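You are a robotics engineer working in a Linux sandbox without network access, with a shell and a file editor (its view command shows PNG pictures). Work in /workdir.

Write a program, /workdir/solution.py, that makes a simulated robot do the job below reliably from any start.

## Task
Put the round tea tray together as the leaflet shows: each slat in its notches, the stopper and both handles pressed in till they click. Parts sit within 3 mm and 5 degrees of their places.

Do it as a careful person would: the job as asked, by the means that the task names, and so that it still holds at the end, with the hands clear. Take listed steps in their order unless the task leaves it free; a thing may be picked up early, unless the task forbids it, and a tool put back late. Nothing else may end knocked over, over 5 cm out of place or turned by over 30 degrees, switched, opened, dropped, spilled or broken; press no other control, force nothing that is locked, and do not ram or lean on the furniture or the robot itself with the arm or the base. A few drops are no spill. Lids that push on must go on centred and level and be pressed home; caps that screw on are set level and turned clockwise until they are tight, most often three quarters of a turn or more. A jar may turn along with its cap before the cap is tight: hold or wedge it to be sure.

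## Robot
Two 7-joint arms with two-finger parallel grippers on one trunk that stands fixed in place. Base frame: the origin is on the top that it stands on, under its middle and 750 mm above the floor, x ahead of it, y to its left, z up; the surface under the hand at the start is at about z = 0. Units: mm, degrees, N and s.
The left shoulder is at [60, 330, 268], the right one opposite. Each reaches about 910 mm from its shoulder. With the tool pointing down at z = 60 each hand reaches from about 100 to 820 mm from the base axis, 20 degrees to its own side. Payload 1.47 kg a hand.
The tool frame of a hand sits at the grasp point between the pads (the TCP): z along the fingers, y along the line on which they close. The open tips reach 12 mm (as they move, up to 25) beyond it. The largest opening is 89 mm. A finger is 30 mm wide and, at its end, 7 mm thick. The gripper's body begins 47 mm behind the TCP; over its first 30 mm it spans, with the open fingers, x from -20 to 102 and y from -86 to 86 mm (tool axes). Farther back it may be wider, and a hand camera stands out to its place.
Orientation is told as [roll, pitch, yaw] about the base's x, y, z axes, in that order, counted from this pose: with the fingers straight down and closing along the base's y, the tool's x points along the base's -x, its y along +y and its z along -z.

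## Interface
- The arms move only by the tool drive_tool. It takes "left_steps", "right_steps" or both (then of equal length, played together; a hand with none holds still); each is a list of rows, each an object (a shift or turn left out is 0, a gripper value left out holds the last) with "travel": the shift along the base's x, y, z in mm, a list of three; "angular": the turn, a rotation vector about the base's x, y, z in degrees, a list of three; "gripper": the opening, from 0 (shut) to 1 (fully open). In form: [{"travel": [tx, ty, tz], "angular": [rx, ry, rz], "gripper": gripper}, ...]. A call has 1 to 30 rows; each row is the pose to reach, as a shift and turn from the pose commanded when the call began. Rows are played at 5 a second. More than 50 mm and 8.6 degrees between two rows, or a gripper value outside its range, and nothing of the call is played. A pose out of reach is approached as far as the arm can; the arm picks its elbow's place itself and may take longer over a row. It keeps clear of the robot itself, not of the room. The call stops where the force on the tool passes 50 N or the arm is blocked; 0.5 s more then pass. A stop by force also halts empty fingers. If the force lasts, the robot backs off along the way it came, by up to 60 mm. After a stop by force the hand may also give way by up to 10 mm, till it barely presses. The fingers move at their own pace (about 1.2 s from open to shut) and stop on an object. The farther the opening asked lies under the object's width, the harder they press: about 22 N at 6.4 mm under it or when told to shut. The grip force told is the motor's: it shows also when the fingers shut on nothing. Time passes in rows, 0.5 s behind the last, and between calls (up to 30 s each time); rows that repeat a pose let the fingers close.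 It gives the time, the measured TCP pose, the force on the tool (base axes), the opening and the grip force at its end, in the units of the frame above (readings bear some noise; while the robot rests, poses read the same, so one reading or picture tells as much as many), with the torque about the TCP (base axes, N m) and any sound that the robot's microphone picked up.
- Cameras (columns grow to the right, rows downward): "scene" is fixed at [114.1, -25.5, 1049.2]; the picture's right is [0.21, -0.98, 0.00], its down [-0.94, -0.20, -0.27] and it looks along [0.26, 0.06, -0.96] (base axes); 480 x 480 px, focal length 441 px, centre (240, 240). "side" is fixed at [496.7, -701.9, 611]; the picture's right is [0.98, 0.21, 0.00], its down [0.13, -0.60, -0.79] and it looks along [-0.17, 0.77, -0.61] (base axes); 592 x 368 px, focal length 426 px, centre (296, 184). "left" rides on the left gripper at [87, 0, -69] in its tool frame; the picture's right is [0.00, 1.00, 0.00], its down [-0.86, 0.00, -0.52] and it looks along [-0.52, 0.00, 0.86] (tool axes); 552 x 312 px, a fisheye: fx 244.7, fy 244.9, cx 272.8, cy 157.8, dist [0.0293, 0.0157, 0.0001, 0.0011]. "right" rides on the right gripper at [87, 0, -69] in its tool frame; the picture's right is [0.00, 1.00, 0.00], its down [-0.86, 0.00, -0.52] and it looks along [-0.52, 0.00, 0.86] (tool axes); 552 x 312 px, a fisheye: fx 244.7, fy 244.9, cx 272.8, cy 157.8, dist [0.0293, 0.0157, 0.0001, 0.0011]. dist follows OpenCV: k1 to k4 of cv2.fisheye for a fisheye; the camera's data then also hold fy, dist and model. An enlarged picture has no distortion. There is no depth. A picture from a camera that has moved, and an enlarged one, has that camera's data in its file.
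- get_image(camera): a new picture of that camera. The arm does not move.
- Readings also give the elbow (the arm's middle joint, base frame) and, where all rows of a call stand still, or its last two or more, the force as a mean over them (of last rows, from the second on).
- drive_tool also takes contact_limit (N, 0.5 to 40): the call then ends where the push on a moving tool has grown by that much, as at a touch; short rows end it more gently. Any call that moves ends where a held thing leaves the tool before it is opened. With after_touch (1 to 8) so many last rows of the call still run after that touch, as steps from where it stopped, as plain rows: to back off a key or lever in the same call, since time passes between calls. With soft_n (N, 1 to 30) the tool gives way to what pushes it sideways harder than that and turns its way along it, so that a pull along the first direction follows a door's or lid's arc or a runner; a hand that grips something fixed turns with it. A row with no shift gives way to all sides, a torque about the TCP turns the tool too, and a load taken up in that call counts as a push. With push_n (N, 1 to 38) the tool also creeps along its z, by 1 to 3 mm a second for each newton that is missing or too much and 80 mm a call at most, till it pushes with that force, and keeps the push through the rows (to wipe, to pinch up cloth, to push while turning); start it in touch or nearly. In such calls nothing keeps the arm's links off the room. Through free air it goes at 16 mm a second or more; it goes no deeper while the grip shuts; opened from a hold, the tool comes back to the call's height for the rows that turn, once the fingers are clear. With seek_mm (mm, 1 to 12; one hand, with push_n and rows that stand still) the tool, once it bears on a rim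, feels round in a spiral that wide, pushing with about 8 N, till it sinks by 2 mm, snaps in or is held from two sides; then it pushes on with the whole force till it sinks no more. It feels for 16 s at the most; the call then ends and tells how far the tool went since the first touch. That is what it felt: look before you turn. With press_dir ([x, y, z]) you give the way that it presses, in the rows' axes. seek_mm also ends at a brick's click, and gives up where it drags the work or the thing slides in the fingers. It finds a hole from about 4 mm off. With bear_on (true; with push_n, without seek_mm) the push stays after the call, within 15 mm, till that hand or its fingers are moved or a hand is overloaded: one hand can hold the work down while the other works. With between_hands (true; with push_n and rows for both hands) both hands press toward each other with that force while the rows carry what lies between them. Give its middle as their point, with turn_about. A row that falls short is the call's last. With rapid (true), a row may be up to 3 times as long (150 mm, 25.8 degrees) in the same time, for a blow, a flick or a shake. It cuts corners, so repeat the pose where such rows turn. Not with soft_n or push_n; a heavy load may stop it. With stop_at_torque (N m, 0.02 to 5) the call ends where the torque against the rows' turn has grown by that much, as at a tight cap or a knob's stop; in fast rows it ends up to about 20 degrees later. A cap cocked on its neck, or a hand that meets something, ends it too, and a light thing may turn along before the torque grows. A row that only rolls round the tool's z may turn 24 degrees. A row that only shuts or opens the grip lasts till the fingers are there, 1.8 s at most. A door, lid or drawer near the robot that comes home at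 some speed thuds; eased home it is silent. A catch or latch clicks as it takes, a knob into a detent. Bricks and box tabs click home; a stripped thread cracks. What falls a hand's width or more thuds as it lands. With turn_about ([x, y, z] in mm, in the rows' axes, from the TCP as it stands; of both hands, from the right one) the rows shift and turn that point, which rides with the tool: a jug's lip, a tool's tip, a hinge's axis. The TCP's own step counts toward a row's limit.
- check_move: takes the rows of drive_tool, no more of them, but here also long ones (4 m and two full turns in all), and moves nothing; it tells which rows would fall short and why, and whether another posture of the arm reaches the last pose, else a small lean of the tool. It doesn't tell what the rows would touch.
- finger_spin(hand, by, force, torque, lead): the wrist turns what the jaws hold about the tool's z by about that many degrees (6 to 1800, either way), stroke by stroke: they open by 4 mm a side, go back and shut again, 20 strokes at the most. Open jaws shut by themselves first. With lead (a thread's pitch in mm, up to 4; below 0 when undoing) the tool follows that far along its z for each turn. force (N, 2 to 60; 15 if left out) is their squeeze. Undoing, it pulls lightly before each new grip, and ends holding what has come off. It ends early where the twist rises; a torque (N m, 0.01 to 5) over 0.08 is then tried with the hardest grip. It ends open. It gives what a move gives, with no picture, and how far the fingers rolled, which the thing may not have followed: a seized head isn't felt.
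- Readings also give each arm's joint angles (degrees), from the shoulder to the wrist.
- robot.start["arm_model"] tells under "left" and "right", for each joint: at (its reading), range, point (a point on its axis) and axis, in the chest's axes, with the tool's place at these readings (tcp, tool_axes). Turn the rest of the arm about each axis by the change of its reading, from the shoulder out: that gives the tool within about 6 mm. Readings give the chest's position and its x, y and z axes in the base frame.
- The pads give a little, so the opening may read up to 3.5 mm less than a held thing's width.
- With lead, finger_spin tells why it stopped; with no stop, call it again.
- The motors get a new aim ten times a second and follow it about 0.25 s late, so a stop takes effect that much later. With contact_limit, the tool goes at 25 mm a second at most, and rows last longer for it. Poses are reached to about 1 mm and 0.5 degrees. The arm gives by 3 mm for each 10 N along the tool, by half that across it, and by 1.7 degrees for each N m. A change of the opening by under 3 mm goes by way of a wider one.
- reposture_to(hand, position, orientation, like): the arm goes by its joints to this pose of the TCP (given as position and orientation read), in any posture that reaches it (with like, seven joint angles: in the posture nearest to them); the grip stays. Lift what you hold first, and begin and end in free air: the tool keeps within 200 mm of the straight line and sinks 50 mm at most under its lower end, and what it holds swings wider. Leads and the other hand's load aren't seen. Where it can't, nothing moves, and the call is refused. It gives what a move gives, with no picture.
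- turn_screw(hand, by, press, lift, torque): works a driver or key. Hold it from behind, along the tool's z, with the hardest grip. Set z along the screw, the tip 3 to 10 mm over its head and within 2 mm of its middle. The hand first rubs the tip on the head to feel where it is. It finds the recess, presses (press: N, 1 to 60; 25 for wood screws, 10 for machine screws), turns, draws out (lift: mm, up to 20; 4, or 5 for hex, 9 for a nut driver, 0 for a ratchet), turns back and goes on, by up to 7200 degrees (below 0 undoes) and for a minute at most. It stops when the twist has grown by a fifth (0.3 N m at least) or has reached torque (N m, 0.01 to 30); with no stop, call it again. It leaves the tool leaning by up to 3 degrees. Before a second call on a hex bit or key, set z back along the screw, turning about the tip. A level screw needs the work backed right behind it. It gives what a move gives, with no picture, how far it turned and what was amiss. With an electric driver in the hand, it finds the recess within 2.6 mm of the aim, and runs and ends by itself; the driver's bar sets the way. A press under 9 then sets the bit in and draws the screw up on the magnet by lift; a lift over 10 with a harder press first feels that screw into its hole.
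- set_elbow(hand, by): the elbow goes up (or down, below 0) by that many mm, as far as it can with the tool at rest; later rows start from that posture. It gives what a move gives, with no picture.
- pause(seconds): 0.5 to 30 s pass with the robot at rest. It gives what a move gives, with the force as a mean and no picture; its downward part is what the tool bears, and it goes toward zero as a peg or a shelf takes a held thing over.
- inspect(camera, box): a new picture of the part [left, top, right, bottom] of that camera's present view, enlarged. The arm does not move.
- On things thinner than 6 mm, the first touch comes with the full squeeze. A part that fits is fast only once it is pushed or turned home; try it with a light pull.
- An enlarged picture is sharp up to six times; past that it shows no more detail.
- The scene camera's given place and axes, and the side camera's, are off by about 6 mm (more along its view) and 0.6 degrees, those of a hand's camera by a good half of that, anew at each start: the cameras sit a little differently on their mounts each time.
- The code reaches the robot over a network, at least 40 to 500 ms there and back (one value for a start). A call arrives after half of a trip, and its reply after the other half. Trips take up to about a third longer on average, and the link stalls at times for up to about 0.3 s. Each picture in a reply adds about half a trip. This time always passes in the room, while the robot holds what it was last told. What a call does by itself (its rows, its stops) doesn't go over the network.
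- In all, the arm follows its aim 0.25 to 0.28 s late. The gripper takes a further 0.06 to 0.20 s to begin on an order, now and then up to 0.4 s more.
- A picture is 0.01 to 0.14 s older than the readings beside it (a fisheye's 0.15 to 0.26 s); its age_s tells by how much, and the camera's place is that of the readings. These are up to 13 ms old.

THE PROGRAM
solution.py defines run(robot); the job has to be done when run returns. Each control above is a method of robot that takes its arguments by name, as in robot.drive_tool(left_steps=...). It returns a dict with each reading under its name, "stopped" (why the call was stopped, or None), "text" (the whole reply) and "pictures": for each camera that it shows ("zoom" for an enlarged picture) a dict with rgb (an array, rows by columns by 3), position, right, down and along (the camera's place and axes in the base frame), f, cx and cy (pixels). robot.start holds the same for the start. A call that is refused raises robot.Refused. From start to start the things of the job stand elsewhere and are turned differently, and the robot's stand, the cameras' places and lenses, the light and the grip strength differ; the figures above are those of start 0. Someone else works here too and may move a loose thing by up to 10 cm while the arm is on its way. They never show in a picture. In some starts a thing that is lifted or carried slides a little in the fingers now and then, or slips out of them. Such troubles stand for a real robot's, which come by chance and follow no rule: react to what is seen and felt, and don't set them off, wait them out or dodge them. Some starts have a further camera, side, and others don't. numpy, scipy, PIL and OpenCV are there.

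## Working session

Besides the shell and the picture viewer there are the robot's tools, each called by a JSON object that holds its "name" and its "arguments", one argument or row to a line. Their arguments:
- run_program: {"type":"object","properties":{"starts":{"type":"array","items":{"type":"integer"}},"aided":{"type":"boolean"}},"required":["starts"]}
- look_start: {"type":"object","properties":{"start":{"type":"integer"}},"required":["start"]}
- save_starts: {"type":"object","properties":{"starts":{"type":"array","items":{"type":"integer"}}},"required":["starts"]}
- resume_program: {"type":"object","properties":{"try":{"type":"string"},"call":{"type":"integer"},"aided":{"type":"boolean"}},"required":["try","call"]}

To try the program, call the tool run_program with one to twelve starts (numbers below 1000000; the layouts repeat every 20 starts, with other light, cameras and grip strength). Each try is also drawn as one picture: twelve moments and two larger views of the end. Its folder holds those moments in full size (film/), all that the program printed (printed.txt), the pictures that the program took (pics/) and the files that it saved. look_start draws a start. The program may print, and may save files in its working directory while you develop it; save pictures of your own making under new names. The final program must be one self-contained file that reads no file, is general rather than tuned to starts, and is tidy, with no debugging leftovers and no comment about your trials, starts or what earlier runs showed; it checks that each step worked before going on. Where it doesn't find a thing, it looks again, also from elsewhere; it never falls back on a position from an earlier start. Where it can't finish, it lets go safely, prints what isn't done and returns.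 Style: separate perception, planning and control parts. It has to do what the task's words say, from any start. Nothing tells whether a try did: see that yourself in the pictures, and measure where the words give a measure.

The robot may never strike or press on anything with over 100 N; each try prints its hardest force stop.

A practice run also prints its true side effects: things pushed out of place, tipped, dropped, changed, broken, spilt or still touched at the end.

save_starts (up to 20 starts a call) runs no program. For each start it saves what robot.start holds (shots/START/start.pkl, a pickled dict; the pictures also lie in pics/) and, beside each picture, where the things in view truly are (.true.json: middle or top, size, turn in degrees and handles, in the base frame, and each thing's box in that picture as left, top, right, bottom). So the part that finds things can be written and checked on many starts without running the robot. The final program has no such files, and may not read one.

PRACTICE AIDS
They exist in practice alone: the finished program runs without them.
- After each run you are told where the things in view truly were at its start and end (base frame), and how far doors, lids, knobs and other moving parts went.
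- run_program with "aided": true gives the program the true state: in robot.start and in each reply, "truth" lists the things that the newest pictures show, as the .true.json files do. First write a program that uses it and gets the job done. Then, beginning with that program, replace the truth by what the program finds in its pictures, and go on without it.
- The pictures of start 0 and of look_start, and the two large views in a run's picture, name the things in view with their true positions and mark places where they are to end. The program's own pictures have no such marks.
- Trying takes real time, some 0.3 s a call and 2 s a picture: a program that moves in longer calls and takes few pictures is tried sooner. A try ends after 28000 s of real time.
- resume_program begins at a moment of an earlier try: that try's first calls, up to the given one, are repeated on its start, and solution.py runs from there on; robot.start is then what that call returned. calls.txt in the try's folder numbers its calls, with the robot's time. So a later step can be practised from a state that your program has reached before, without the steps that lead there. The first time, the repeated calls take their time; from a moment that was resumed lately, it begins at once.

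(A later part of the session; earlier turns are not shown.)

```bash
cd /workdir && sed -n 291,540p src/60_job*; cat dev/hooks.py
```

```text
                firm = None
            if firm is None or held.shape is HANDLE:
                views = self.views(self.partner(hand), surroundings(hand.part, 14), 210, 3, views, apart=35, alone=False)
                fit = measure_held(held.shape, expected, tool, held.width, views)
        if fit.support > 0.4 and len(views) > 1:
            held.T = inv(tool) @ fit.T
        elif firm:
            held.T = inv(tool) @ blend(expected, firm.T, 0.6)
        else:
            raise Misheld("it was not made out in the fingers")

    def pass_over(self, giver, place):
        """Passes a part to the other hand, and returns that."""
        taker, held = self.partner(giver), giver.held
        passings = Planner(self.bench).passings(giver.arm, taker.arm, place, held.T, held.width)
        for giving, taking in itertools.islice(passings, 4):
            taker.open_to(taking.opening)
            if self.go(giver, giving.q) and self.go(taker, taking.q, alone=False):
                break
        else:
            raise Misheld("it cannot be fitted from this grip")
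        around, grip = surroundings(giver.part), taking.grip
        self.examine(giver, [giver.look(around, [taker.boxes]), taker.look(around, [giver.boxes])])
        T = min((giver.part.T @ S @ grip.T for S in held.shape.symmetries), key=lambda T: gap(T, taking.T)[1])
        if gap(T, taking.T)[1] > 20 or not hands_clear(inv(giver.T) @ T, held.width, grip.width, 1.0):
            raise Setback("it sits otherwise in the fingers than planned")
        self.bench.mishaps.append(giving.T)
        if taker.line(backed(T, 50), 15) or taker.feel(backed(T, 14), 10, 4) or taker.feel(T, 2, 3):
            raise Setback("the taking hand met something")
        giver.check_hold()
        taker.close_on(held.shape, grip, T)
        giver.let_go(SPARE_OPENING)
        giver.line(backed(giver.aim, 50), 20)
        taker.check_hold()
        self.bench.mishaps.pop()
        return taker

    def line_up(self, hand, place):
        """Brings a part over its place and measures both there; returns the hand and its tool pose for fitting."""
        for _ in range(6):
            reach = Planner(self.bench).fitting(hand.arm, place, hand.held.T, hand.held.width)
            if reach is None:
                hand = self.pass_over(hand, place)
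                continue
            if not self.go(hand, reach.q):
                self.bench.mishaps.append(reach.T)
                continue
            view = hand.look()
            self.examine(hand, [view])
            tub = measure_tub(self.bench.tub, [view], self.bench.covers() + [hand.part.box()], turn=0.3)
            if tub.support < 0.4 or gap(tub.T, self.bench.tub)[0] > 2.5:
                self.find_tub(hand)
                continue
            self.bench.tub = blend(self.bench.tub, tub.T, 0.6)
            aims = Planner(self.bench).aims(place, hand.held.T, hand.held.width)
            T = min(aims, key=lambda T: gap(T, reach.T)[1], default=None)
            if T is not None and gap(T, reach.T)[1] < 25:
                return hand, T
        raise Misheld("it could not be lined up with its place")

    def lower(self, hand, place, T):
        """Lowers a held part toward tool pose T, with a light push where it rubs; tells whether it is in its seat."""
        def seated():
            hand.check_hold()
            return hand.T[2, 3] - T[2, 3] < SEATED or (place.clicks and self.link.latched)

        for _ in range(3):
            hand.feel(shifted(T, -4 * Z), 1.0, 6)
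            if seated():
                return True
            height = hand.T[2, 3]
            hand.line(shifted(hand.aim, -2.5 * Z), 1.0, rest=3)
            if hand.force[2] > 2.5 or height - hand.T[2, 3] < 1:
                break
        if place.clicks and not seated():
            hand.seek()
        return seated()

    def seat(self, hand, place, T):
        """Brings a held part into its seat. Where it catches, it is tried again to the side to which the edge pushes."""
        hand.line(shifted(T, (hand.T[2, 3] - T[2, 3]) * Z), 15)
        if hand.feel(shifted(T, (place.depth + 4) * Z), 6, 4):
            hand.check_hold()
            raise Setback("it met something above its place")
        aside = np.zeros(3)
        for guess in (X, -X) if place.clicks else (X, -X, Y, -Y, 0 * X):
            if self.lower(hand, place, shifted(T, aside)):
                return
            push = hand.force * (1, 1, 0)
            aside = aside + 1.2 * unit(push) if np.linalg.norm(push) > 1.3 else 1.8 * self.bench.tub[:3, :3] @ guess
            hand.line(shifted(hand.aim, (T[2, 3] + place.depth + 5 - hand.T[2, 3]) * Z), 4)
            hand.line(shifted(T, aside + (place.depth + 2.5) * Z))
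        raise Setback("it did not go in")

    def press(self, hand):
        """Presses straight down, harder each time, till a snap fit has clicked. If that pops open, it is eased first."""
        for force in PRESS_FORCES:
            if self.link.latched:
                return
            if self.link.latched is not None:
                hand.line(shifted(hand.aim, 3 * Z), 1.5)
                self.link.latched, force = None, PRESS_FORCES[0]
            hand.feel(shifted(hand.aim, -(5 + 0.6 * force) * Z), 1.0, force)

    def insert(self, hand, place, T):
        """Seats a part, presses it home if it is to click, lets go, and books it as fitted."""
        if place.clicks:
            self.link.latched = None
        self.seat(hand, place, T)
        if place.clicks:
            self.press(hand)
        elif hand.force[2] > 2.5:
            hand.line(shifted(hand.aim, (hand.T[2, 3] - hand.aim[2, 3]) * Z))
        hand.let_go(LEAST_SPARE if place.shape.kind == "slat" else SPARE_OPENING)
        hand.line(shifted(hand.aim, 35 * Z), 20)
        own = Fit(self.bench.goal(place), place.shape)
        if place.clicks and not self.link.latched:
            self.press_home(own)
            if not self.link.latched:
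                self.bench.loose.append(own)
                raise Setback("it did not click")
        self.bench.fitted[place] = inv(self.bench.tub) @ own.T

    def press_home(self, fit):
        """Presses with shut finger tips on a part that stands in its seat."""
        hand = self.touch(fit, Planner(self.bench))
        if hand:
            self.press(hand)
            hand.line(shifted(hand.aim, 50 * Z), 15)

    def judge(self, place, views):
        """A part's pose near its place, and whether it sits there."""
        goal = self.bench.tub @ place.T
        fit = measure_fitted(place.shape, goal, views, self.bench.covers(place))
        distance, angle = place.shape.error(shifted(fit.T, 0.3 * (goal - fit.T)[2, 3] * Z), goal)
        return fit, fit.support > 0.4 and distance < TOLERANCE[0] and (angle < TOLERANCE[1] or place.shape is STOPPER)

    def confirm(self, hand, place):
        """Looks at a part that was let go in its place, and books it as it is found: fitted, or loose again."""
        views = self.find_tub(hand, 2, [hand.look()])
        if not place.clicks and not self.verify(place, views, hand):
            raise Setback("it does not sit in its place")

    def verify(self, place, views, hand):
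        """Books a part as the pictures, and more of them if in doubt, show it; tells whether it sits in its place."""
        fit, sits = self.judge(place, views)
        if not sits:
            fit, sits = self.judge(place, self.find_tub(hand, len(views) + 2, views))
        if sits:
            self.bench.fitted[place] = inv(self.bench.tub) @ fit.T
        else:
            self.bench.unbook(place, fit)
        return sits

    def put_down(self, hand):
        """Lays the held part on the table."""
        held = hand.held
        for reach in itertools.islice(Planner(self.bench).restings(hand.arm, held.shape, held.T, held.width), 6):
            if self.go(hand, reach.q):
                hand.feel(shifted(reach.T, 25 * Z), 5, 3) or hand.feel(shifted(reach.T, -8 * Z), 1.5, 3)
                self.bench.loose.append(hand.part)
                hand.let_go(SPARE_OPENING)
                hand.line(shifted(hand.aim, 50 * Z), 20)
                return

    def withdraw(self):
        """Draws both hands back into free air."""
        for hand in sorted(self.hands, key=lambda hand: hand.held is not None):
            space = self.space(hand)
            if space.clearances(hand.q).min() < 0:
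                if not hand.held:
                    hand.open_to(hand.opening + LEAST_SPARE)
                    hand.feel(backed(hand.aim, 60), 8, 8)
                hand.feel(shifted(hand.aim, max(5 - space.hand_room(hand.aim), 1) * Z), 8, 8)

    def recover(self, setback):
        """Gets ready for a new attempt; a part that is held badly, or will not go in, is laid down."""
        try:
            if isinstance(setback, Dropped):
                self.bench.loose = [fit for fit in self.bench.loose if fit.shape is not setback.part.shape]
            self.withdraw()
            hand = self.holder()
            if hand:
                hand.check_hold()
                hand.held.setbacks += 1
                if isinstance(setback, Misheld) or hand.held.setbacks > 2:
                    self.put_down(hand)
        except Dropped as dropped:
            self.recover(dropped)
        except Setback:
            self.withdraw()

    def fill(self, place, missing):
        """Fits one part; tells whether that worked."""
        for _ in range(ATTEMPTS):
            try:
                hand = self.holder() or self.pick(*self.find_part(place.shape, missing), place)
                hand, T = self.line_up(hand, place)
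                self.insert(hand, place, T)
                self.confirm(hand, place)
            except Setback as setback:
                print(f"{place.shape.name}: {setback}")
                self.recover(setback)
            if place in self.bench.fitted:
                return True
        return False

    def review(self):
        """Looks over the finished tray. Slats that are out of place, and handles after a pop, are booked as loose."""
        hand = self.hands[0]
        views = self.find_tub(hand, 3)
        for place in list(self.bench.fitted):
            if place.shape.kind == "slat":
                self.verify(place, views, hand)
            elif place.shape is HANDLE and not self.link.latched:
                self.bench.unbook(place, Fit(self.bench.goal(place), HANDLE))

    def assemble(self, places):
        for _ in range(3):
            missing = [place for place in places if place not in self.bench.fitted]
            if not missing:
                return
            for index, place in enumerate(missing):
                if not self.fill(place, [place.shape for place in missing[index:]]):
                    return
            self.review()

    def finish(self):
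        """Lays down what is still held, and takes both hands away from the table."""
        self.recover(Misheld())
        for hand in self.hands:
            with suppress(Setback):
                self.step_aside(hand)


def run(robot):
    fitter, places = Fitter(robot), leaflet()
    try:
        fitter.prepare()
        fitter.assemble(places)
    except (Setback, ValueError, cv2.error) as error:
        print(f"Stopped: {error}")
    finally:
        fitter.finish()
    missing = [place.shape.name for place in places if place not in fitter.bench.fitted]
    print(f"Not fitted: {', '.join(missing)}" if missing else "The tray is put together.")
import time, pickle, traceback, os
_T0=time.time(); _LOG=open('log.txt','w'); _N=[0]; _VIEWS=[]; _CALLS=[0]
np.set_printoptions(precision=2,suppress=True,linewidth=200)
def log(*a): print(*a,file=_LOG,flush=True)
def _pose(T): return f"{T[:3,3].round(1)} yaw {heading(T[:,0]):.1f} pitch {np.degrees(np.arcsin(T[2,0])):.1f} roll {np.degrees(np.arctan2(T[2,1],T[2,2])):.1f}"
_call=Link.call
def _logged(self,name,**k):
    try: r=_call(self,name,**k)
    except Setback as e: log('   REFUSED',name,e,k.get('hand'),np.round(k.get('position',0)),np.round(k.get('like',0)),self.readings['left_joint angles'],self.readings['right_joint angles']); raise
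    _CALLS[0]+=1
    s=k.get('hand') or k.get('camera') or ('left' if 'left_steps' in k else 'right'); R=self.readings
    opts={a:b for a,b in k.items() if a not in('left_steps','right_steps','hand','position','orientation','like','camera','press_dir')}
    rows=k.get(s+'_steps'); extra={a:b for a,b in r.items() if not a.startswith(('left','right','chest','stopped in')) and 'times; it' not in a and a not in('pictures','text','truth','clock','stopped')}
    log(f"  #{_CALLS[0]} t={R['clock']:.0f} {name[:5]} {s[0]}",(len(rows),np.round(rows[-1].get('travel',()),1),rows[0].get('gripper','')) if rows else '',opts or '',*(('->',R[s+'_position'],'F',R[s+'_wrist_force'],*(('T',R[s+'_wrist_torque']) if rows and len(rows) in(8,9) and not opts else ()),'o',R[s+'_opening'],'g',R[s+'_gripper_force']) if name!='inspect' else ()),(r.get('stopped') or '').replace('the force on the tool changed by as much as was asked','TOUCH').split('; the commanded')[0].replace('stopped in ','').replace(f'({s} hand)',''),extra or '')
    if r.get('stopped') and 'as much as was asked' not in r['stopped']: log('      TEXT',' | '.join(l for l in r['text'].split('\n') if not l.startswith(('left_','right_','chest','clock')))[:500])
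    return r
Link.call=_logged
_vinit=View.__init__
def _vi(self,picture,T,hand,shields):
    _vinit(self,picture,T,hand,shields); self.rgb=picture['rgb']; self.n=_CALLS[0]
    self.raw=dict(f=picture['f'],cx=picture['cx'],cy=picture['cy'],rgb=cv2.imencode('.png',picture['rgb'])[1])
    os.makedirs('v',exist_ok=True)
    pickle.dump((self.raw,T,hand.side,hand.camera_error,[(s.limits,s.T) for s in shields],hand.T,hand.held and (hand.held.shape.name,hand.held.T,hand.held.width)),open(f'v/{self.n}.pkl','wb'))
View.__init__=_vi
def _fitlog(name):
    f=globals()[name]
    def g(*a,**k):
        t=time.process_time(); r=f(*a,**k)
        views=[v for x in list(a)+list(k.values()) if isinstance(x,list) for v in x if isinstance(v,View)]
        for x in (r if isinstance(r,list) else [r]):
            log(f' {name}',[v.n for v in views],*((x.shape.name if x.shape else '',_pose(x.T),'s %.2f l %.0f'%(x.support,x.length)) if isinstance(x,Fit) else (x if x is None else _pose(x),)),'%.1fs'%(time.process_time()-t))
            if isinstance(x,Fit) and name!='spot_parts': pickle.dump((name,[v.n for v in views],x.shape and x.shape.name,x.T),_FITS); _FITS.flush()
        return r
    globals()[name]=g
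_FITS=open('fits.pkl','wb')
for _n in('measure_tub','measure_part','measure_held','check_held','measure_fitted','spot_parts','spot_tub'): _fitlog(_n)
_fit_part=fit_part
def fit_part(*a,**k):
    r=_fit_part(*a,**k)
    caller=traceback.extract_stack(limit=2)[0].name
    if caller not in('<genexpr>','best_fit','check_held','<listcomp>'):
        log(' fit in',caller,[v.n for v in a[2]],r.shape.name,_pose(r.T),'s %.2f l %.0f'%(r.support,r.length),'from',_pose(a[1])); pickle.dump((caller,[v.n for v in a[2]],r.shape.name,r.T),_FITS); _FITS.flush()
    return r
def _wrap(cls,name):
    f=getattr(cls,name)
    def g(self,*a,**k):
        d=[x.side if isinstance(x,Hand) else x.shape.name+str(x.T[:3,3].round(1)) if isinstance(x,(Place,Fit)) else f'T {_pose(x.T)} grip {x.grip and (x.grip.width,x.grip.cost,x.grip.T[:3,3].round(1))}' if isinstance(x,Reach) else _pose(x) if isinstance(x,np.ndarray) and x.shape==(4,4) else '' for x in a]
        log(f'== {name}',*d,f'[real {time.time()-_T0:.0f} cpu {time.process_time():.0f}]')
        if name=='fill': pickle.dump(dict(bench={a:b for a,b in vars(self.bench).items() if a in('tall','margin','tub','side')},loose=[(x.shape.name,x.T,x.support) for x in self.bench.loose],fitted=[T for T in self.bench.fitted.values()],cam=[h.camera_error for h in self.hands]),open(f'state_{_CALLS[0]}.pkl','wb'))
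        try: r=f(self,*a,**k)
        except Setback as e: log('   SETBACK',name,type(e).__name__,e); raise
        if name=='examine': log('   held',_pose(a[0].held.T),a[0].held.width)
        return r
    setattr(cls,name,g)
for _n in('prepare','calibrate','find_tub','find_part','pick','grasp','examine','pass_over','line_up','insert','confirm','recover','fill','press_home','drag','work_free','put_down','review','survey','finish'):
    if hasattr(Fitter,_n): _wrap(Fitter,_n)
_run=run
def run(robot):
    try: _run(robot)
    except Exception: log(traceback.format_exc()); print(traceback.format_exc()[-600:])
    print('calls',_CALLS[0],'real %.0f cpu %.0f'%(time.time()-_T0,time.process_time()))
```

```bash
cd /workdir && ls runs | tail -14; cat f.sh lg.sh dev/vw.py dev/rv.py; grep -n "== \|SETBACK" runs/021_start306/log.txt | cut -c1-220 | sed -n 1,70p
```

```text
019_start212
020_start217
021_start301
021_start302
021_start304
021_start306
021_start308
021_start309
021_start310
021_start311
021_start312
021_start313
021_start314
021_start317
#!/bin/bash
# usage: f.sh run pattern nth count  : condensed log from the nth match of pattern
n=$(grep -n "$2" /workdir/runs/$1/log.txt | sed -n "${3:-1}p" | cut -d: -f1)
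/workdir/lg.sh $1 $n 99999 | grep -v "^== \(find\|recov\|exam\|pick\|confirm\|line_up\)\|SETBACK \(pick\|line_up\)\|fit in grasp \[[0-9]*\]" | sed -E 's/ from \[.*//' | head -${4:-40}
#!/bin/bash
# usage: lg.sh run from-line to-line
sed -n "${2:-1},${3:-\$}p" /workdir/runs/$1/log.txt | grep -v "repos.*g [0-9.]* *$\|inspe" | sed -E 's/array\(\[\], dtype=float64\), //; s/array//g; s/\{.contact_limit.: ([0-9]+)\}/lim\1/; s/ +/ /g; s/(0\.[0-9]{2})[0-9]+/\1/; s/, \x27\x27\)/)/; s/ drive / /; s/ t=[0-9]+//; s/\[ /[/g; s/ \]/]/g; s/ ,/,/g; s/ \[real.*//; s/ g [0-9.]+//; s/measure_/m_/; s/ [0-9.]+s$//; s/\(\[/[/; s/\]\)\)/])/' | cut -c1-190
# usage: vw.py out size run:call ...   montage of the program's pictures
import sys,pickle,cv2,numpy as np
size=int(sys.argv[2]); ims=[]
for a in sys.argv[3:]:
    r,c=a.split(':')
    for k in c.split(','):
        d=pickle.load(open(f'/workdir/runs/{r}/v/{k}.pkl','rb')); im=cv2.imdecode(d[0]['rgb'],1)[...,::-1]
        im=np.clip(255*(im/np.percentile(im,99.5))**0.7,0,255).astype(np.uint8)
        s=size/max(im.shape[:2]); im=cv2.resize(im,None,fx=s,fy=s,interpolation=cv2.INTER_AREA); t=np.zeros((size,size,3),np.uint8); t[:im.shape[0],:im.shape[1]]=im[:size,:size]
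        cv2.putText(t,f'{r[-3:]}:{k}',(4,16),0,.5,(0,255,255),1); ims.append(t)
n=max(1,min(1500//size,len(ims)))
ims+= [np.zeros_like(ims[0])]*(-len(ims)%n)
cv2.imwrite(sys.argv[1],np.vstack([np.hstack(ims[k:k+n]) for k in range(0,len(ims),n)]))
from env import *
def runview(run,n):
    raw,T,side,err,shields,tool,held=pickle.load(open(f'/workdir/runs/{run}/v/{n}.pkl','rb'))
    h=FakeHand(side); h.camera_error=err
    p=dict(raw); p['rgb']=cv2.imdecode(raw['rgb'],1)
    v=View(p,T,h,[Boxes(l,t) for l,t in shields]); v.rgb=p['rgb']; v.tool=tool; v.held=held; v.n=n; return v
def fits(run):
    out=[]; f=open(f'/workdir/runs/{run}/fits.pkl','rb')
    try:
        while True: out.append(pickle.load(f))
    except EOFError: return out
def dots(v,px,size=500,cols=None):
    im=np.ascontiguousarray(np.clip(255*(v.rgb[...,::-1]/np.percentile(v.rgb,99.5))**0.7,0,255).astype(np.uint8))
    for k,P in enumerate(px):
        for u in P: cv2.circle(im,tuple(int(round(x*8)) for x in u),9,[(0,0,255),(255,0,0),(0,255,0)][k],-1,cv2.LINE_AA,3)
    s=size/max(im.shape[:2]); im=cv2.resize(im,None,fx=s,fy=s,interpolation=cv2.INTER_AREA); t=np.zeros((size,size,3),np.uint8); t[:im.shape[0],:im.shape[1]]=im[:size,:size]
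    cv2.putText(t,str(v.n),(4,16),0,.5,(0,255,255),1); return t
def mont(ims,n=3,fn='/tmp/a.png'):
    ims=list(ims); ims+=[np.zeros_like(ims[0])]*(-len(ims)%n); cv2.imwrite(fn,np.vstack([np.hstack(ims[k:k+n]) for k in range(0,len(ims),n)]))
def state(run,n):
    d=pickle.load(open(f'/workdir/runs/{run}/state_{n}.pkl','rb')); i=int(run.split('start')[1])%20
    S=layout(i)[2]; arms=[Arm(s,S) for s in('right','left')]; b=Bench(arms,[np.array(S[s+'_joint angles']) for s in('right','left')])
    for k,v in d['bench'].items(): setattr(b,k,v)
    by={p.shape.name:p.shape for p in leaflet()}
    b.loose=[Fit(T,by[n],s) for n,T,s in d['loose']]; b.places=leaflet(); b.fitted=dict(zip(b.places,d['fitted'])); b.bound(); return b,arms
1:== prepare [real 0 cpu 2]
3:== survey  [real 1 cpu 2]
44:== calibrate right [real 105 cpu 12]
57:== calibrate left [real 158 cpu 14]
82:== fill stopper[ 0.  0. 15.]  [real 341 cpu 42]
83:== find_part   [real 341 cpu 42]
90:== pick stopper[ 222.6 -160.6   19.9]  stopper[ 0.  0. 15.] [real 379 cpu 44]
93:== grasp right T [ 222.  -160.7   44.1] yaw 31.3 pitch 1.3 roll 179.5 grip (14, 0.0, array([ 0. ,  0. , 24.3])) stopper[ 222.6 -160.6   19.9]   [real 385 cpu 45]
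101:== line_up right stopper[ 0.  0. 15.] [real 401 cpu 45]
104:== examine right  [real 409 cpu 46]
109:== insert right stopper[ 0.  0. 15.] [301.9 100.1  39.2] yaw 60.0 pitch -0.0 roll 180.0 [real 409 cpu 46]
116:== confirm right stopper[ 0.  0. 15.] [real 428 cpu 46]
118:== find_tub right   [real 430 cpu 46]
123:== fill bearer[ 0.  26.3 22. ]  [real 437 cpu 47]
124:== find_part   [real 437 cpu 47]
130:== pick bearer[300.2 -39.7   5. ]  bearer[ 0.  26.3 22. ] [real 450 cpu 49]
133:== grasp right T [253.9 -39.   29.9] yaw 0.5 pitch 10.2 roll 178.1 grip (24, 0.25, array([-46.2, -25. ,   0. ])) bearer[300.2 -39.7   5. ]   [real 465 cpu 54]
140:   SETBACK grasp Setback the fingers met something on the way down
141:   SETBACK pick Setback the fingers met something on the way down
142:== recover  [real 476 cpu 54]
146:== find_part   [real 484 cpu 54]
152:== pick bearer[300.2 -39.8   4.8]  bearer[ 0.  26.3 22. ] [real 500 cpu 56]
155:== grasp right T [346.3 -39.3  30. ] yaw -180.0 pitch 9.8 roll -179.1 grip (24, 0.25, array([ 46.2, -25. ,   0. ])) bearer[300.2 -39.8   4.8]   [real 516 cpu 59]
162:   SETBACK grasp Setback the fingers met something on the way down
163:   SETBACK pick Setback the fingers met something on the way down
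164:== recover  [real 529 cpu 60]
168:== find_part   [real 537 cpu 60]
174:== pick bearer[300.1 -39.8   4.8]  bearer[ 0.  26.3 22. ] [real 553 cpu 62]
175:== drag bearer[300.1 -39.8   4.8]  [real 553 cpu 63]
182:   SETBACK pick Setback it lay too close to something to be gripped
183:== recover  [real 575 cpu 63]
184:== find_part   [real 575 cpu 63]
190:== pick bearer[300.7 -42.4   5.1]  bearer[ 0.  26.3 22. ] [real 589 cpu 66]
193:== grasp right T [254.5 -42.1  27.6] yaw 179.8 pitch -0.3 roll -179.6 grip (24, 0.0, array([-46. , -22.7,   0. ])) bearer[300.7 -42.4   5.1]   [real 613 cpu 73]
200:   SETBACK grasp Setback the fingers met something on the way down
201:   SETBACK pick Setback the fingers met something on the way down
202:== recover  [real 624 cpu 73]
206:== find_part   [real 632 cpu 73]
212:== pick bearer[300.6 -42.6   4.9]  bearer[ 0.  26.3 22. ] [real 645 cpu 76]
215:== grasp right T [368.5 -42.4  27.9] yaw 179.9 pitch -0.2 roll -179.2 grip (24, 1.4666666666666666, array([ 68. , -22.7,   0. ])) bearer[300.6 -42.6   4.9]   [real 659 cpu 80]
222:   SETBACK grasp Setback the fingers met something on the way down
223:   SETBACK pick Setback the fingers met something on the way down
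224:== recover  [real 671 cpu 80]
228:== find_part   [real 677 cpu 80]
234:== pick bearer[300.6 -42.6   4.9]  bearer[ 0.  26.3 22. ] [real 693 cpu 83]
235:== drag bearer[300.6 -42.6   4.9]  [real 693 cpu 83]
242:   SETBACK pick Setback it lay too close to something to be gripped
243:== recover  [real 714 cpu 84]
247:== find_part   [real 720 cpu 84]
253:== pick bearer[301.4 -42.5   4.9]  bearer[ 0.  26.3 22. ] [real 733 cpu 87]
256:== grasp right T [233.4 -42.   27.5] yaw -0.2 pitch 0.1 roll 179.4 grip (24, 1.4666666666666666, array([-68. , -22.7,   0. ])) bearer[301.4 -42.5   4.9]   [real 752 cpu 93]
263:   SETBACK grasp Setback the fingers met something on the way down
264:   SETBACK pick Setback the fingers met something on the way down
265:== recover  [real 762 cpu 93]
269:== find_part   [real 769 cpu 94]
275:== pick bearer[301.3 -42.5   4.7]  bearer[ 0.  26.3 22. ] [real 782 cpu 96]
278:== grasp right T [347.4 -42.3  30. ] yaw 179.7 pitch 9.8 roll -179.2 grip (24, 0.25, array([ 46.2, -25. ,   0. ])) bearer[301.3 -42.5   4.7]   [real 804 cpu 102]
285:   SETBACK grasp Setback the fingers met something on the way down
286:   SETBACK pick Setback the fingers met something on the way down
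287:== recover  [real 816 cpu 102]
291:== find_part   [real 823 cpu 103]
297:== pick bearer[301.3 -42.7   5.1]  bearer[ 0.  26.3 22. ] [real 840 cpu 105]
298:== drag bearer[301.3 -42.7   5.1]  [real 840 cpu 105]
305:   SETBACK pick Setback it lay too close to something to be gripped
306:== recover  [real 863 cpu 106]
307:== find_part   [real 864 cpu 106]
313:== pick bearer[ 207.3 -238.5   12.2]  bearer[ 0.  26.3 22. ] [real 877 cpu 109]
316:== grasp right T [ 207.7 -238.3   37.9] yaw -1.7 pitch -14.9 roll 179.6 grip (8, 0.5625, array([-0.4,  0. , 25.7])) bearer[ 207.3 -238.5   12.2]   [real 887 cpu 111]
325:== line_up right bearer[ 0.  26.3 22. ] [real 906 cpu 111]
328:== examine right  [real 916 cpu 111]
```

```bash
cd /workdir && ./lg.sh 021_start306 133 146; ./lg.sh 021_start306 175 182; ./lg.sh 021_start306 193 200;./lg.sh 021_start306 235 242; grep -n "inspe" runs/021_start306/log.txt | sed -n 30,45p | cut -c1-60
```

```text
== grasp right T [253.9 -39. 29.9] yaw 0.5 pitch 10.2 roll 178.1 grip (24, 0.25, [-46.2, -25., 0.]) bearer[300.2 -39.7 5.]
 fit in grasp [92] bearer [300.2 -40. 5.2] yaw 0.2 pitch 0.5 roll -91.4 s 0.79 l 585 from [300.2 -39.7 5.] yaw 0.2 pitch 0.2 roll -91.9
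 fit in grasp [87, 89, 92] bearer [300.2 -39.8 5.1] yaw 0.2 pitch 0.3 roll -91.3 s 0.79 l 706 from [300.2 -39.7 5.] yaw 0.2 pitch 0.2 roll -91.9
 #93 r (6, [8.6, -1.7, -47.7]) lim5 -> [251.2, -38.7, 43.4] F [0.5, 0.5, 0.8] o 32.6 
 #94 r (11, [2.5, -0.4, -13.8]) lim3 -> [252.0, -38.6, 41.2] F [0.1, -0.3, 0.1] o 32.6 row 4 : TOUCH 
 #95 r (8, [0.4, -0.1, -2.2]) -> [252.1, -38.5, 40.7] F [0.4, 0.0, 1.8] T [-0.02, -0.01, -0.01] o 32.6 
 SETBACK grasp Setback the fingers met something on the way down
 SETBACK pick Setback the fingers met something on the way down
== recover
 #96 r (2, 0.40) -> [252.0, -38.2, 39.9] F [1.2, 1.4, 1.5] o 36.4 
 #97 r (9, [-10.6, 1.9, 59.]) lim8 -> [241.0, -37.0, 99.5] F [-0.2, -1.2, 0.9] o 36.4 
 #98 r (2, [0., 0., 1.]) lim8 -> [241.2, -37.2, 100.4] F [0.1, 0.7, 0.4] o 36.4 
== find_part
== drag bearer[300.1 -39.8 4.8]
 #116 r (2, 0.0) -> [318.0, -42.3, 139.6] F [-0.9, 0.8, -0.2] o 0.2 
 #118 r (7, [0., 0., -45.]) lim3 -> [299.5, -41.0, 43.7] F [-0.3, 0.6, -0.9] o 0.2 
 #119 r (14, [0., 0., -15.]) lim3 -> [300.2, -39.4, 32.5] F [0.1, 0.5, 0.3] o 0.2 row 12 : TOUCH 
 #120 r (12, [0.1, -18., -0.]) {'push_n': 4} -> [300.4, -55.6, 32.3] F [-1.7, 3.0, 5.5] o 0.2 
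 #121 r (5, [0., 0., 50.]) -> [299.5, -57.1, 80.2] F [0.3, 0.0, 0.4] o 0.2 
 SETBACK pick Setback it lay too close to something to be gripped
== grasp right T [254.5 -42.1 27.6] yaw 179.8 pitch -0.3 roll -179.6 grip (24, 0.0, [-46., -22.7, 0.]) bearer[300.7 -42.4 5.1]
 fit in grasp [128] bearer [299.4 -42.9 5.5] yaw -0.3 pitch -0.7 roll -90.5 s 0.78 l 753 from [300.7 -42.4 5.1] yaw -0.2 pitch 0.3 roll -90.4
 fit in grasp [123, 125, 128] bearer [300.4 -42.7 4.4] yaw -0.2 pitch 0.0 roll -89.6 s 0.79 l 728 from [300.7 -42.4 5.1] yaw -0.2 pitch 0.3 roll -90.4
 #129 r (6, [-0., -0.6, -47.6]) lim5 -> [255.7, -42.3, 40.6] F [-0.3, 0.9, -0.4] o 32.8 
 #130 r (11, [0.1, -0.1, -14.]) lim3 -> [254.4, -41.6, 40.4] F [-0.9, -0.5, 0.5] o 32.8 row 3 : TOUCH 
 #131 r (8, [0., -0., -2.2]) -> [253.9, -42.0, 40.5] F [0.0, 0.3, 4.5] T [-0.05, 0.02, 0.02] o 32.8 
 SETBACK grasp Setback the fingers met something on the way down
== drag bearer[300.6 -42.6 4.9]
 #152 r (2, 0.0) -> [318.2, -45.1, 139.4] F [-0.1, 0.1, 0.3] o 0.0 
 #154 r (7, [0., 0., -44.9]) lim3 -> [301.1, -43.0, 43.4] F [-0.5, -0.5, 0.6] o 0.0 
 #155 r (14, [0., 0., -15.]) lim3 -> [301.2, -42.6, 32.5] F [-0.1, -0.2, 0.6] o 0.0 row 12 : TOUCH 
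 #156 r (12, [-0., -18., -0.]) {'push_n': 4} -> [300.8, -58.9, 32.4] F [-1.2, 4.8, 4.5] o 0.0 
 #157 r (5, [0., 0., 50.]) -> [302.5, -60.0, 80.3] F [-0.3, -0.6, 0.1] o 0.0 
 SETBACK pick Setback it lay too close to something to be gripped
88:  #67 t=128 inspe r  {'box': [211, 79, 324, 209]}  
94:  #70 t=134 inspe r  {'box': [212, 96, 334, 227]}  
103:  #76 t=148 inspe r  {'box': [120, 0, 432, 312]}  
117:  #83 t=163 inspe r  {'box': [120, 0, 432, 312]}  
120:  #85 t=167 inspe r  {'box': [160, 41, 381, 259]}  
126:  #87 t=171 inspe r  {'box': [172, 42, 386, 225]}  
128:  #89 t=174 inspe r  {'box': [199, 25, 317, 233]}  
134:  #92 t=183 inspe r  {'box': [223, 0, 319, 223]}  
148:  #100 t=200 inspe r  {'box': [172, 45, 385, 225]}  
150:  #102 t=203 inspe r  {'box': [203, 27, 316, 233]}  
156:  #105 t=214 inspe r  {'box': [222, 0, 319, 224]}  
170:  #113 t=232 inspe r  {'box': [173, 44, 386, 224]}  
172:  #115 t=235 inspe r  {'box': [204, 26, 317, 233]}  
186:  #123 t=254 inspe r  {'box': [174, 43, 386, 225]}  
188:  #125 t=257 inspe r  {'box': [201, 26, 317, 233]}  
194:  #128 t=273 inspe r  {'box': [221, 77, 323, 278]}  
```

```bash
cd /workdir && python dev/vw.py /tmp/a.png 500 021_start306:87,89,92,123,125,128
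```

```text
(no output)
```

View /tmp/a.png

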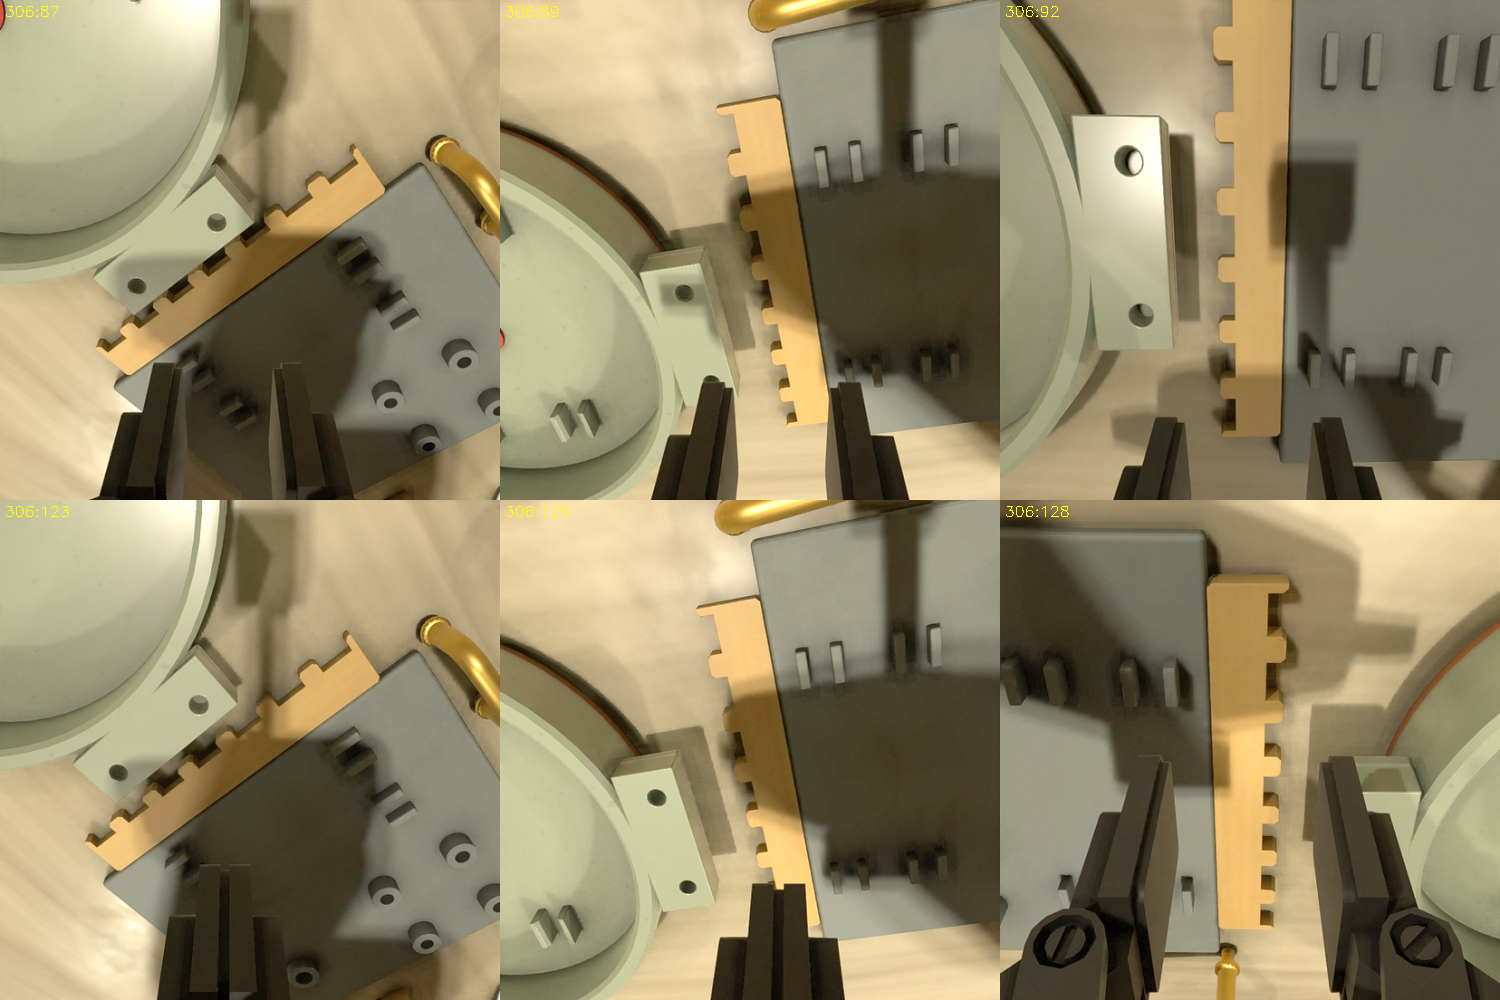

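```bash
cd /workdir && n=$(grep -n "== fill handle" runs/021_start312/log.txt | sed -n 2p | cut -d: -f1); ./lg.sh 021_start312 $n $((n+45)); grep -n "inspe" runs/021_start312/log.txt | awk -F: -v n=$n '$1>n' | head -4 | cut -c1-60
```

```text
== fill handle[0. -106.1 55.3]
== find_part
 REFUSED reposture_to reposture_to was refused: it found no way there; nothing moved right [174. -304. 112.] [-32. -82. 50. 175. 40. 97. -41.] [-0.1, -44.9, 0.0, 135.8, 0.1, 89.2, -0.2] [-0.
 REFUSED reposture_to reposture_to was refused: it found no way there; nothing moved right [174. -312. 112.] [-42. -84. 50. 175. 42. 101. -32.] [-0.1, -44.9, 0.0, 135.8, 0.1, 89.2, -0.2] [-0
 REFUSED reposture_to reposture_to was refused: it found no way there; nothing moved right [171. -296. 112.] [-21. -83. 50. 176. 38. 96. -51.] [-0.1, -44.9, 0.0, 135.8, 0.1, 89.2, -0.2] [-0.
 m_part [413, 415] handle [153.8 -308.1 21.8] yaw 136.6 pitch 0.7 roll 1.0 s 0.76 l 214
== pick handle[153.8 -308.1 21.8] handle[0. -106.1 55.3]
 #416 r (2, 0.14) -> [193.4, -330.1, 102.7] F [-1.6, -0.9, -0.4] o 12.6 
== grasp right T [165.7 -309. 49.6] yaw 136.0 pitch 30.7 roll -160.8 grip (8, 2.25, [-9.5, 0., 29.]) handle[153.8 -308.1 21.8]
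 fit in grasp [419] handle [154.1 -308.4 22.4] yaw 137.0 pitch 0.3 roll 1.3 s 0.85 l 169 from [153.8 -308.1 21.8] yaw 136.6 pitch 0.7 roll 1.0
 fit in grasp [413, 415, 419] handle [154. -308.2 22.] yaw 136.8 pitch 0.7 roll 1.0 s 0.76 l 200 from [153.8 -308.1 21.8] yaw 136.6 pitch 0.7 roll 1.0
 #420 r (6, [-24.4, 4., -34.6]) lim5 -> [179.3, -312.0, 68.4] F [-0.9, -0.4, 2.0] o 12.6 row 5 : TOUCH 
 #421 r (8, [-1.3, 0.2, -1.8]) -> [179.4, -311.4, 68.0] F [-0.5, 0.2, 9.9] T [-0.12, 0.09, 0.01] o 12.8 
 SETBACK grasp Setback the fingers met something on the way down
 SETBACK pick Setback the fingers met something on the way down
== recover
 #422 r (2, 0.18) -> [179.4, -311.4, 68.5] F [0.3, 0.1, 0.9] o 16.3 
 #423 r (9, [34.5, -5.9, 48.7]) lim8 -> [211.4, -317.7, 114.8] F [0.5, 0.5, 0.4] o 16.3 
 #424 r (2, [0., 0., 1.]) lim8 -> [212.1, -318.0, 116.3] F [0.5, -0.5, -1.1] o 16.3 
== find_part
 m_part [426, 429] handle [153.9 -308.2 21.8] yaw 136.8 pitch 0.7 roll 1.0 s 0.75 l 199
== pick handle[153.9 -308.2 21.8] handle[0. -106.1 55.3]
== drag handle[153.9 -308.2 21.8]
 SETBACK pick Setback it lay too close to something to be gripped
== recover
== find_part
 m_part [431, 433] handle [153.9 -308. 21.9] yaw 136.6 pitch 0.8 roll 1.1 s 0.79 l 199
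== pick handle[153.9 -308. 21.9] handle[0. -106.1 55.3]
== drag handle[153.9 -308. 21.9]
663:  #413 t=759 inspe r  {'box': [192, 51, 350, 213]}  
665:  #415 t=761 inspe r  {'box': [224, 45, 340, 214]}  
672:  #419 t=771 inspe r  {'box': [210, 79, 318, 236]}  
685:  #426 t=786 inspe r  {'box': [187, 57, 355, 223]}  
```

```bash
cd /workdir && grep -n "== fill\|SETBACK" runs/021_start317/log.txt | cut -c1-150 | head -30; ./f.sh 021_start317 "== fill long pale" 2 60
```

```text
82:== fill stopper[ 0.  0. 15.]  [real 205 cpu 37]
125:== fill bearer[ 0.  26.3 22. ]  [real 313 cpu 43]
177:== fill bearer[  0.  -26.3  22. ]  [real 445 cpu 50]
222:== fill longest dark slat[ 0.  0. 35.]  [real 529 cpu 56]
265:== fill long pale slat[23.  0. 35.]  [real 604 cpu 60]
307:== fill long pale slat[-23.   0.  35.]  [real 672 cpu 65]
321:   SETBACK grasp Setback it has moved
322:   SETBACK pick Setback it has moved
452:   SETBACK find_part Setback it was not found
606:   SETBACK find_part Setback it was not found
754:   SETBACK find_part Setback it was not found
903:   SETBACK find_part Setback it was not found
1054:   SETBACK find_part Setback it was not found
1212:   SETBACK find_part Setback it was not found
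1364:   SETBACK find_part Setback it was not found
1533:   SETBACK find_part Setback it was not found
1689:   SETBACK find_part Setback it was not found
1756:   SETBACK pick Setback it lay too close to something to be gripped
1906:   SETBACK find_part Setback it was not found
== fill long pale slat[-23. 0. 35.]
 m_part [194, 196] long pale slat [264.6 65. 7.4] yaw 174.1 pitch 0.6 roll 91.5 s 0.50 l 602
 #197 l (2, 0.25) -> [256.4, 47.9, 143.7] F [0.5, -0.4, -0.2] o 22.8 
== grasp left T [230.1 69.2 31.5] yaw -5.9 pitch -0.6 roll 178.5 grip (14, 0.62, [35., 23.8, 0.]) long pale slat[264.6 65. 7.4]
 SETBACK grasp Setback it has moved
 m_part [201, 203] short pale slat [225.9 68.6 9.6] yaw 172.0 pitch -4.9 roll 91.1 s 0.61 l 433
== survey
 spot_parts [207, 209, 211, 214, 216, 218] short dark slat [316.3 208.7 19.4] yaw 0.0 pitch 0.3 roll -0.4 s 0.87 l 416
 spot_parts [207, 209, 211, 214, 216, 218] short dark slat [545.6 242.5 0.1] yaw 77.1 pitch -0.4 roll -0.9 s 0.83 l 542
 spot_parts [207, 209, 211, 214, 216, 218] long pale slat [361.4 332.3 15.6] yaw 120.4 pitch 6.9 roll 90.9 s 0.41 l 459
 spot_parts [207, 209, 211, 214, 216, 218] short pale slat [304. 299.3 19.5] yaw 105.0 pitch 10.1 roll -0.5 s 0.61 l 422
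 spot_parts [207, 209, 211, 214, 216, 218] handle [421. -338.5 8.9] yaw 32.9 pitch 0.4 roll 111.2 s 0.78 l 272
 spot_parts [207, 209, 211, 214, 216, 218] handle [236.1 -292.2 26.] yaw -1.7 pitch -1.8 roll 1.5 s 0.75 l 199
 m_part [220, 222] short pale slat [380.3 300. 13.9] yaw 120.2 pitch 6.5 roll 9.4 s 0.71 l 423
 m_part [224, 226] short dark slat [317.3 208.7 20.2] yaw -0.2 pitch 0.3 roll -0.2 s 0.74 l 473
 m_part [228, 231] short dark slat [543.8 243.7 7.3] yaw 77.5 pitch -0.6 roll 91.1 s 0.62 l 535
 m_part [233, 235] short pale slat [303.2 299.6 18.7] yaw 109.0 pitch 0.3 roll -1.1 s 0.77 l 422
== survey
 spot_parts [238, 240, 242, 245, 247] handle [236.4 -291.9 28.4] yaw -1.9 pitch -0.1 roll 0.1 s 0.77 l 292
 spot_parts [238, 240, 242, 245, 247] handle [420.3 -338.2 7.6] yaw 33.7 pitch 0.6 roll 106.0 s 0.74 l 269
== survey
 spot_parts [250, 252, 254, 257, 259, 261] long pale slat [264.8 65.6 8.4] yaw 174.3 pitch -0.7 roll 0.4 s 0.65 l 608
 spot_parts [250, 252, 254, 257, 259, 261] handle [421.9 -339.3 3.8] yaw 34.5 pitch -0.6 roll 108.4 s 0.71 l 241
 m_part [264, 266] short pale slat [226.1 67.6 9.9] yaw 171.7 pitch -4.9 roll 90.0 s 0.79 l 123
== survey
 spot_parts [270, 272, 274, 277, 279, 281] long pale slat [264.2 64.9 8.1] yaw 174.3 pitch 0.0 roll 0.8 s 0.58 l 508
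 spot_parts [270, 272, 274, 277, 279, 281] handle [235.7 -292.6 23.3] yaw -1.7 pitch -0.8 roll 1.5 s 0.71 l 191
 spot_parts [270, 272, 274, 277, 279, 281] handle [420.2 -339. 4.5] yaw 34.2 pitch 3.7 roll 102.1 s 0.61 l 262
 m_part [284, 286] None
== survey
 spot_parts [290, 292, 294, 297, 299] handle [236.2 -291.8 28.7] yaw -1.9 pitch -0.6 roll 0.1 s 0.77 l 208
 spot_parts [290, 292, 294, 297, 299] handle [420.3 -338.2 7.9] yaw 33.4 pitch 0.7 roll 106.9 s 0.76 l 267
 SETBACK find_part Setback it was not found
== survey
 spot_parts [302, 304, 306, 309, 311, 313] long pale slat [265. 66.9 10.5] yaw 172.6 pitch 2.5 roll 0.3 s 0.56 l 510
 spot_parts [302, 304, 306, 309, 311, 313] handle [234.3 -293.4 23.4] yaw -2.4 pitch -2.8 roll 1.7 s 0.71 l 199
 spot_parts [302, 304, 306, 309, 311, 313] handle [419.9 -338.5 5.6] yaw 35.4 pitch 0.3 roll 101.5 s 0.61 l 258
 m_part [316, 318] None
== survey
 spot_parts [322, 324, 326, 329, 331] long pale slat [265.3 68.3 13.3] yaw 171.3 pitch 4.8 roll 90.1 s 0.47 l 548
 spot_parts [322, 324, 326, 329, 331] handle [234.9 -293.3 26.8] yaw 178.0 pitch 0.1 roll -0.2 s 0.80 l 283
 spot_parts [322, 324, 326, 329, 331] handle [419.9 -338. 8.9] yaw 35.1 pitch 1.5 roll 105.4 s 0.64 l 270
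 m_part [334, 336] None
== survey
 spot_parts [339, 341, 343, 346, 348, 350] long pale slat [265.9 65.8 9.] yaw 173.8 pitch 0.2 roll 90.0 s 0.59 l 628
 spot_parts [339, 341, 343, 346, 348, 350] handle [419.8 -339.3 6.4] yaw 32.7 pitch 5.8 roll 101.0 s 0.56 l 241
 m_part [353, 355] short pale slat [229.7 66.2 14.] yaw 172.8 pitch -3.1 roll 90.5 s 0.52 l 410
== survey
 spot_parts [359, 361, 363, 366, 368, 370] long pale slat [264. 66. 10.4] yaw 173.7 pitch 0.6 roll 90.1 s 0.58 l 513
 spot_parts [359, 361, 363, 366, 368, 370] handle [420.2 -338.6 4.4] yaw 33.3 pitch 0.1 roll 110.7 s 0.79 l 276
 spot_parts [359, 361, 363, 366, 368, 370] handle [233.9 -292. 23.9] yaw -1.5 pitch -1.8 roll 2.0 s 0.76 l 194
 m_part [373, 375] None
== survey
 spot_parts [379, 381, 383, 386, 388] handle [235.2 -293.3 25.3] yaw -1.7 pitch 0.9 roll 0.2 s 0.75 l 285
 spot_parts [379, 381, 383, 386, 388] handle [420.1 -338.5 5.3] yaw 36.3 pitch 0.9 roll 104.2 s 0.61 l 275
== survey
 spot_parts [391, 393, 395, 398, 400, 402] long pale slat [266.9 71.5 18.] yaw 169.2 pitch 6.7 roll 0.1 s 0.44 l 595
 spot_parts [391, 393, 395, 398, 400, 402] handle [419.4 -338. 6.8] yaw 32.6 pitch 4.4 roll 99.5 s 0.58 l 245
 m_part [404, 406] None
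== survey
```

```bash
cd /workdir && python dev/vw.py /tmp/a.png 375 021_start312:413,415,419,426 021_start317:194,196,200,201,203,264,266,284 2>&1 | tail -1; ls runs/021_start317/v | sort -n | sed -n 60,75p | tr '\n' ' '
```

```text
FileNotFoundError: [Errno 2] No such file or directory: '/workdir/runs/021_start317/v/200.pkl'
191.pkl 194.pkl 196.pkl 199.pkl 201.pkl 203.pkl 207.pkl 209.pkl 211.pkl 214.pkl 216.pkl 218.pkl 220.pkl 222.pkl 224.pkl 226.pkl 
```

```bash
cd /workdir && python dev/vw.py /tmp/a.png 375 021_start312:413,415,419,426 021_start317:194,196,199,201,203,264,266,284
```

```text
(no output)
```

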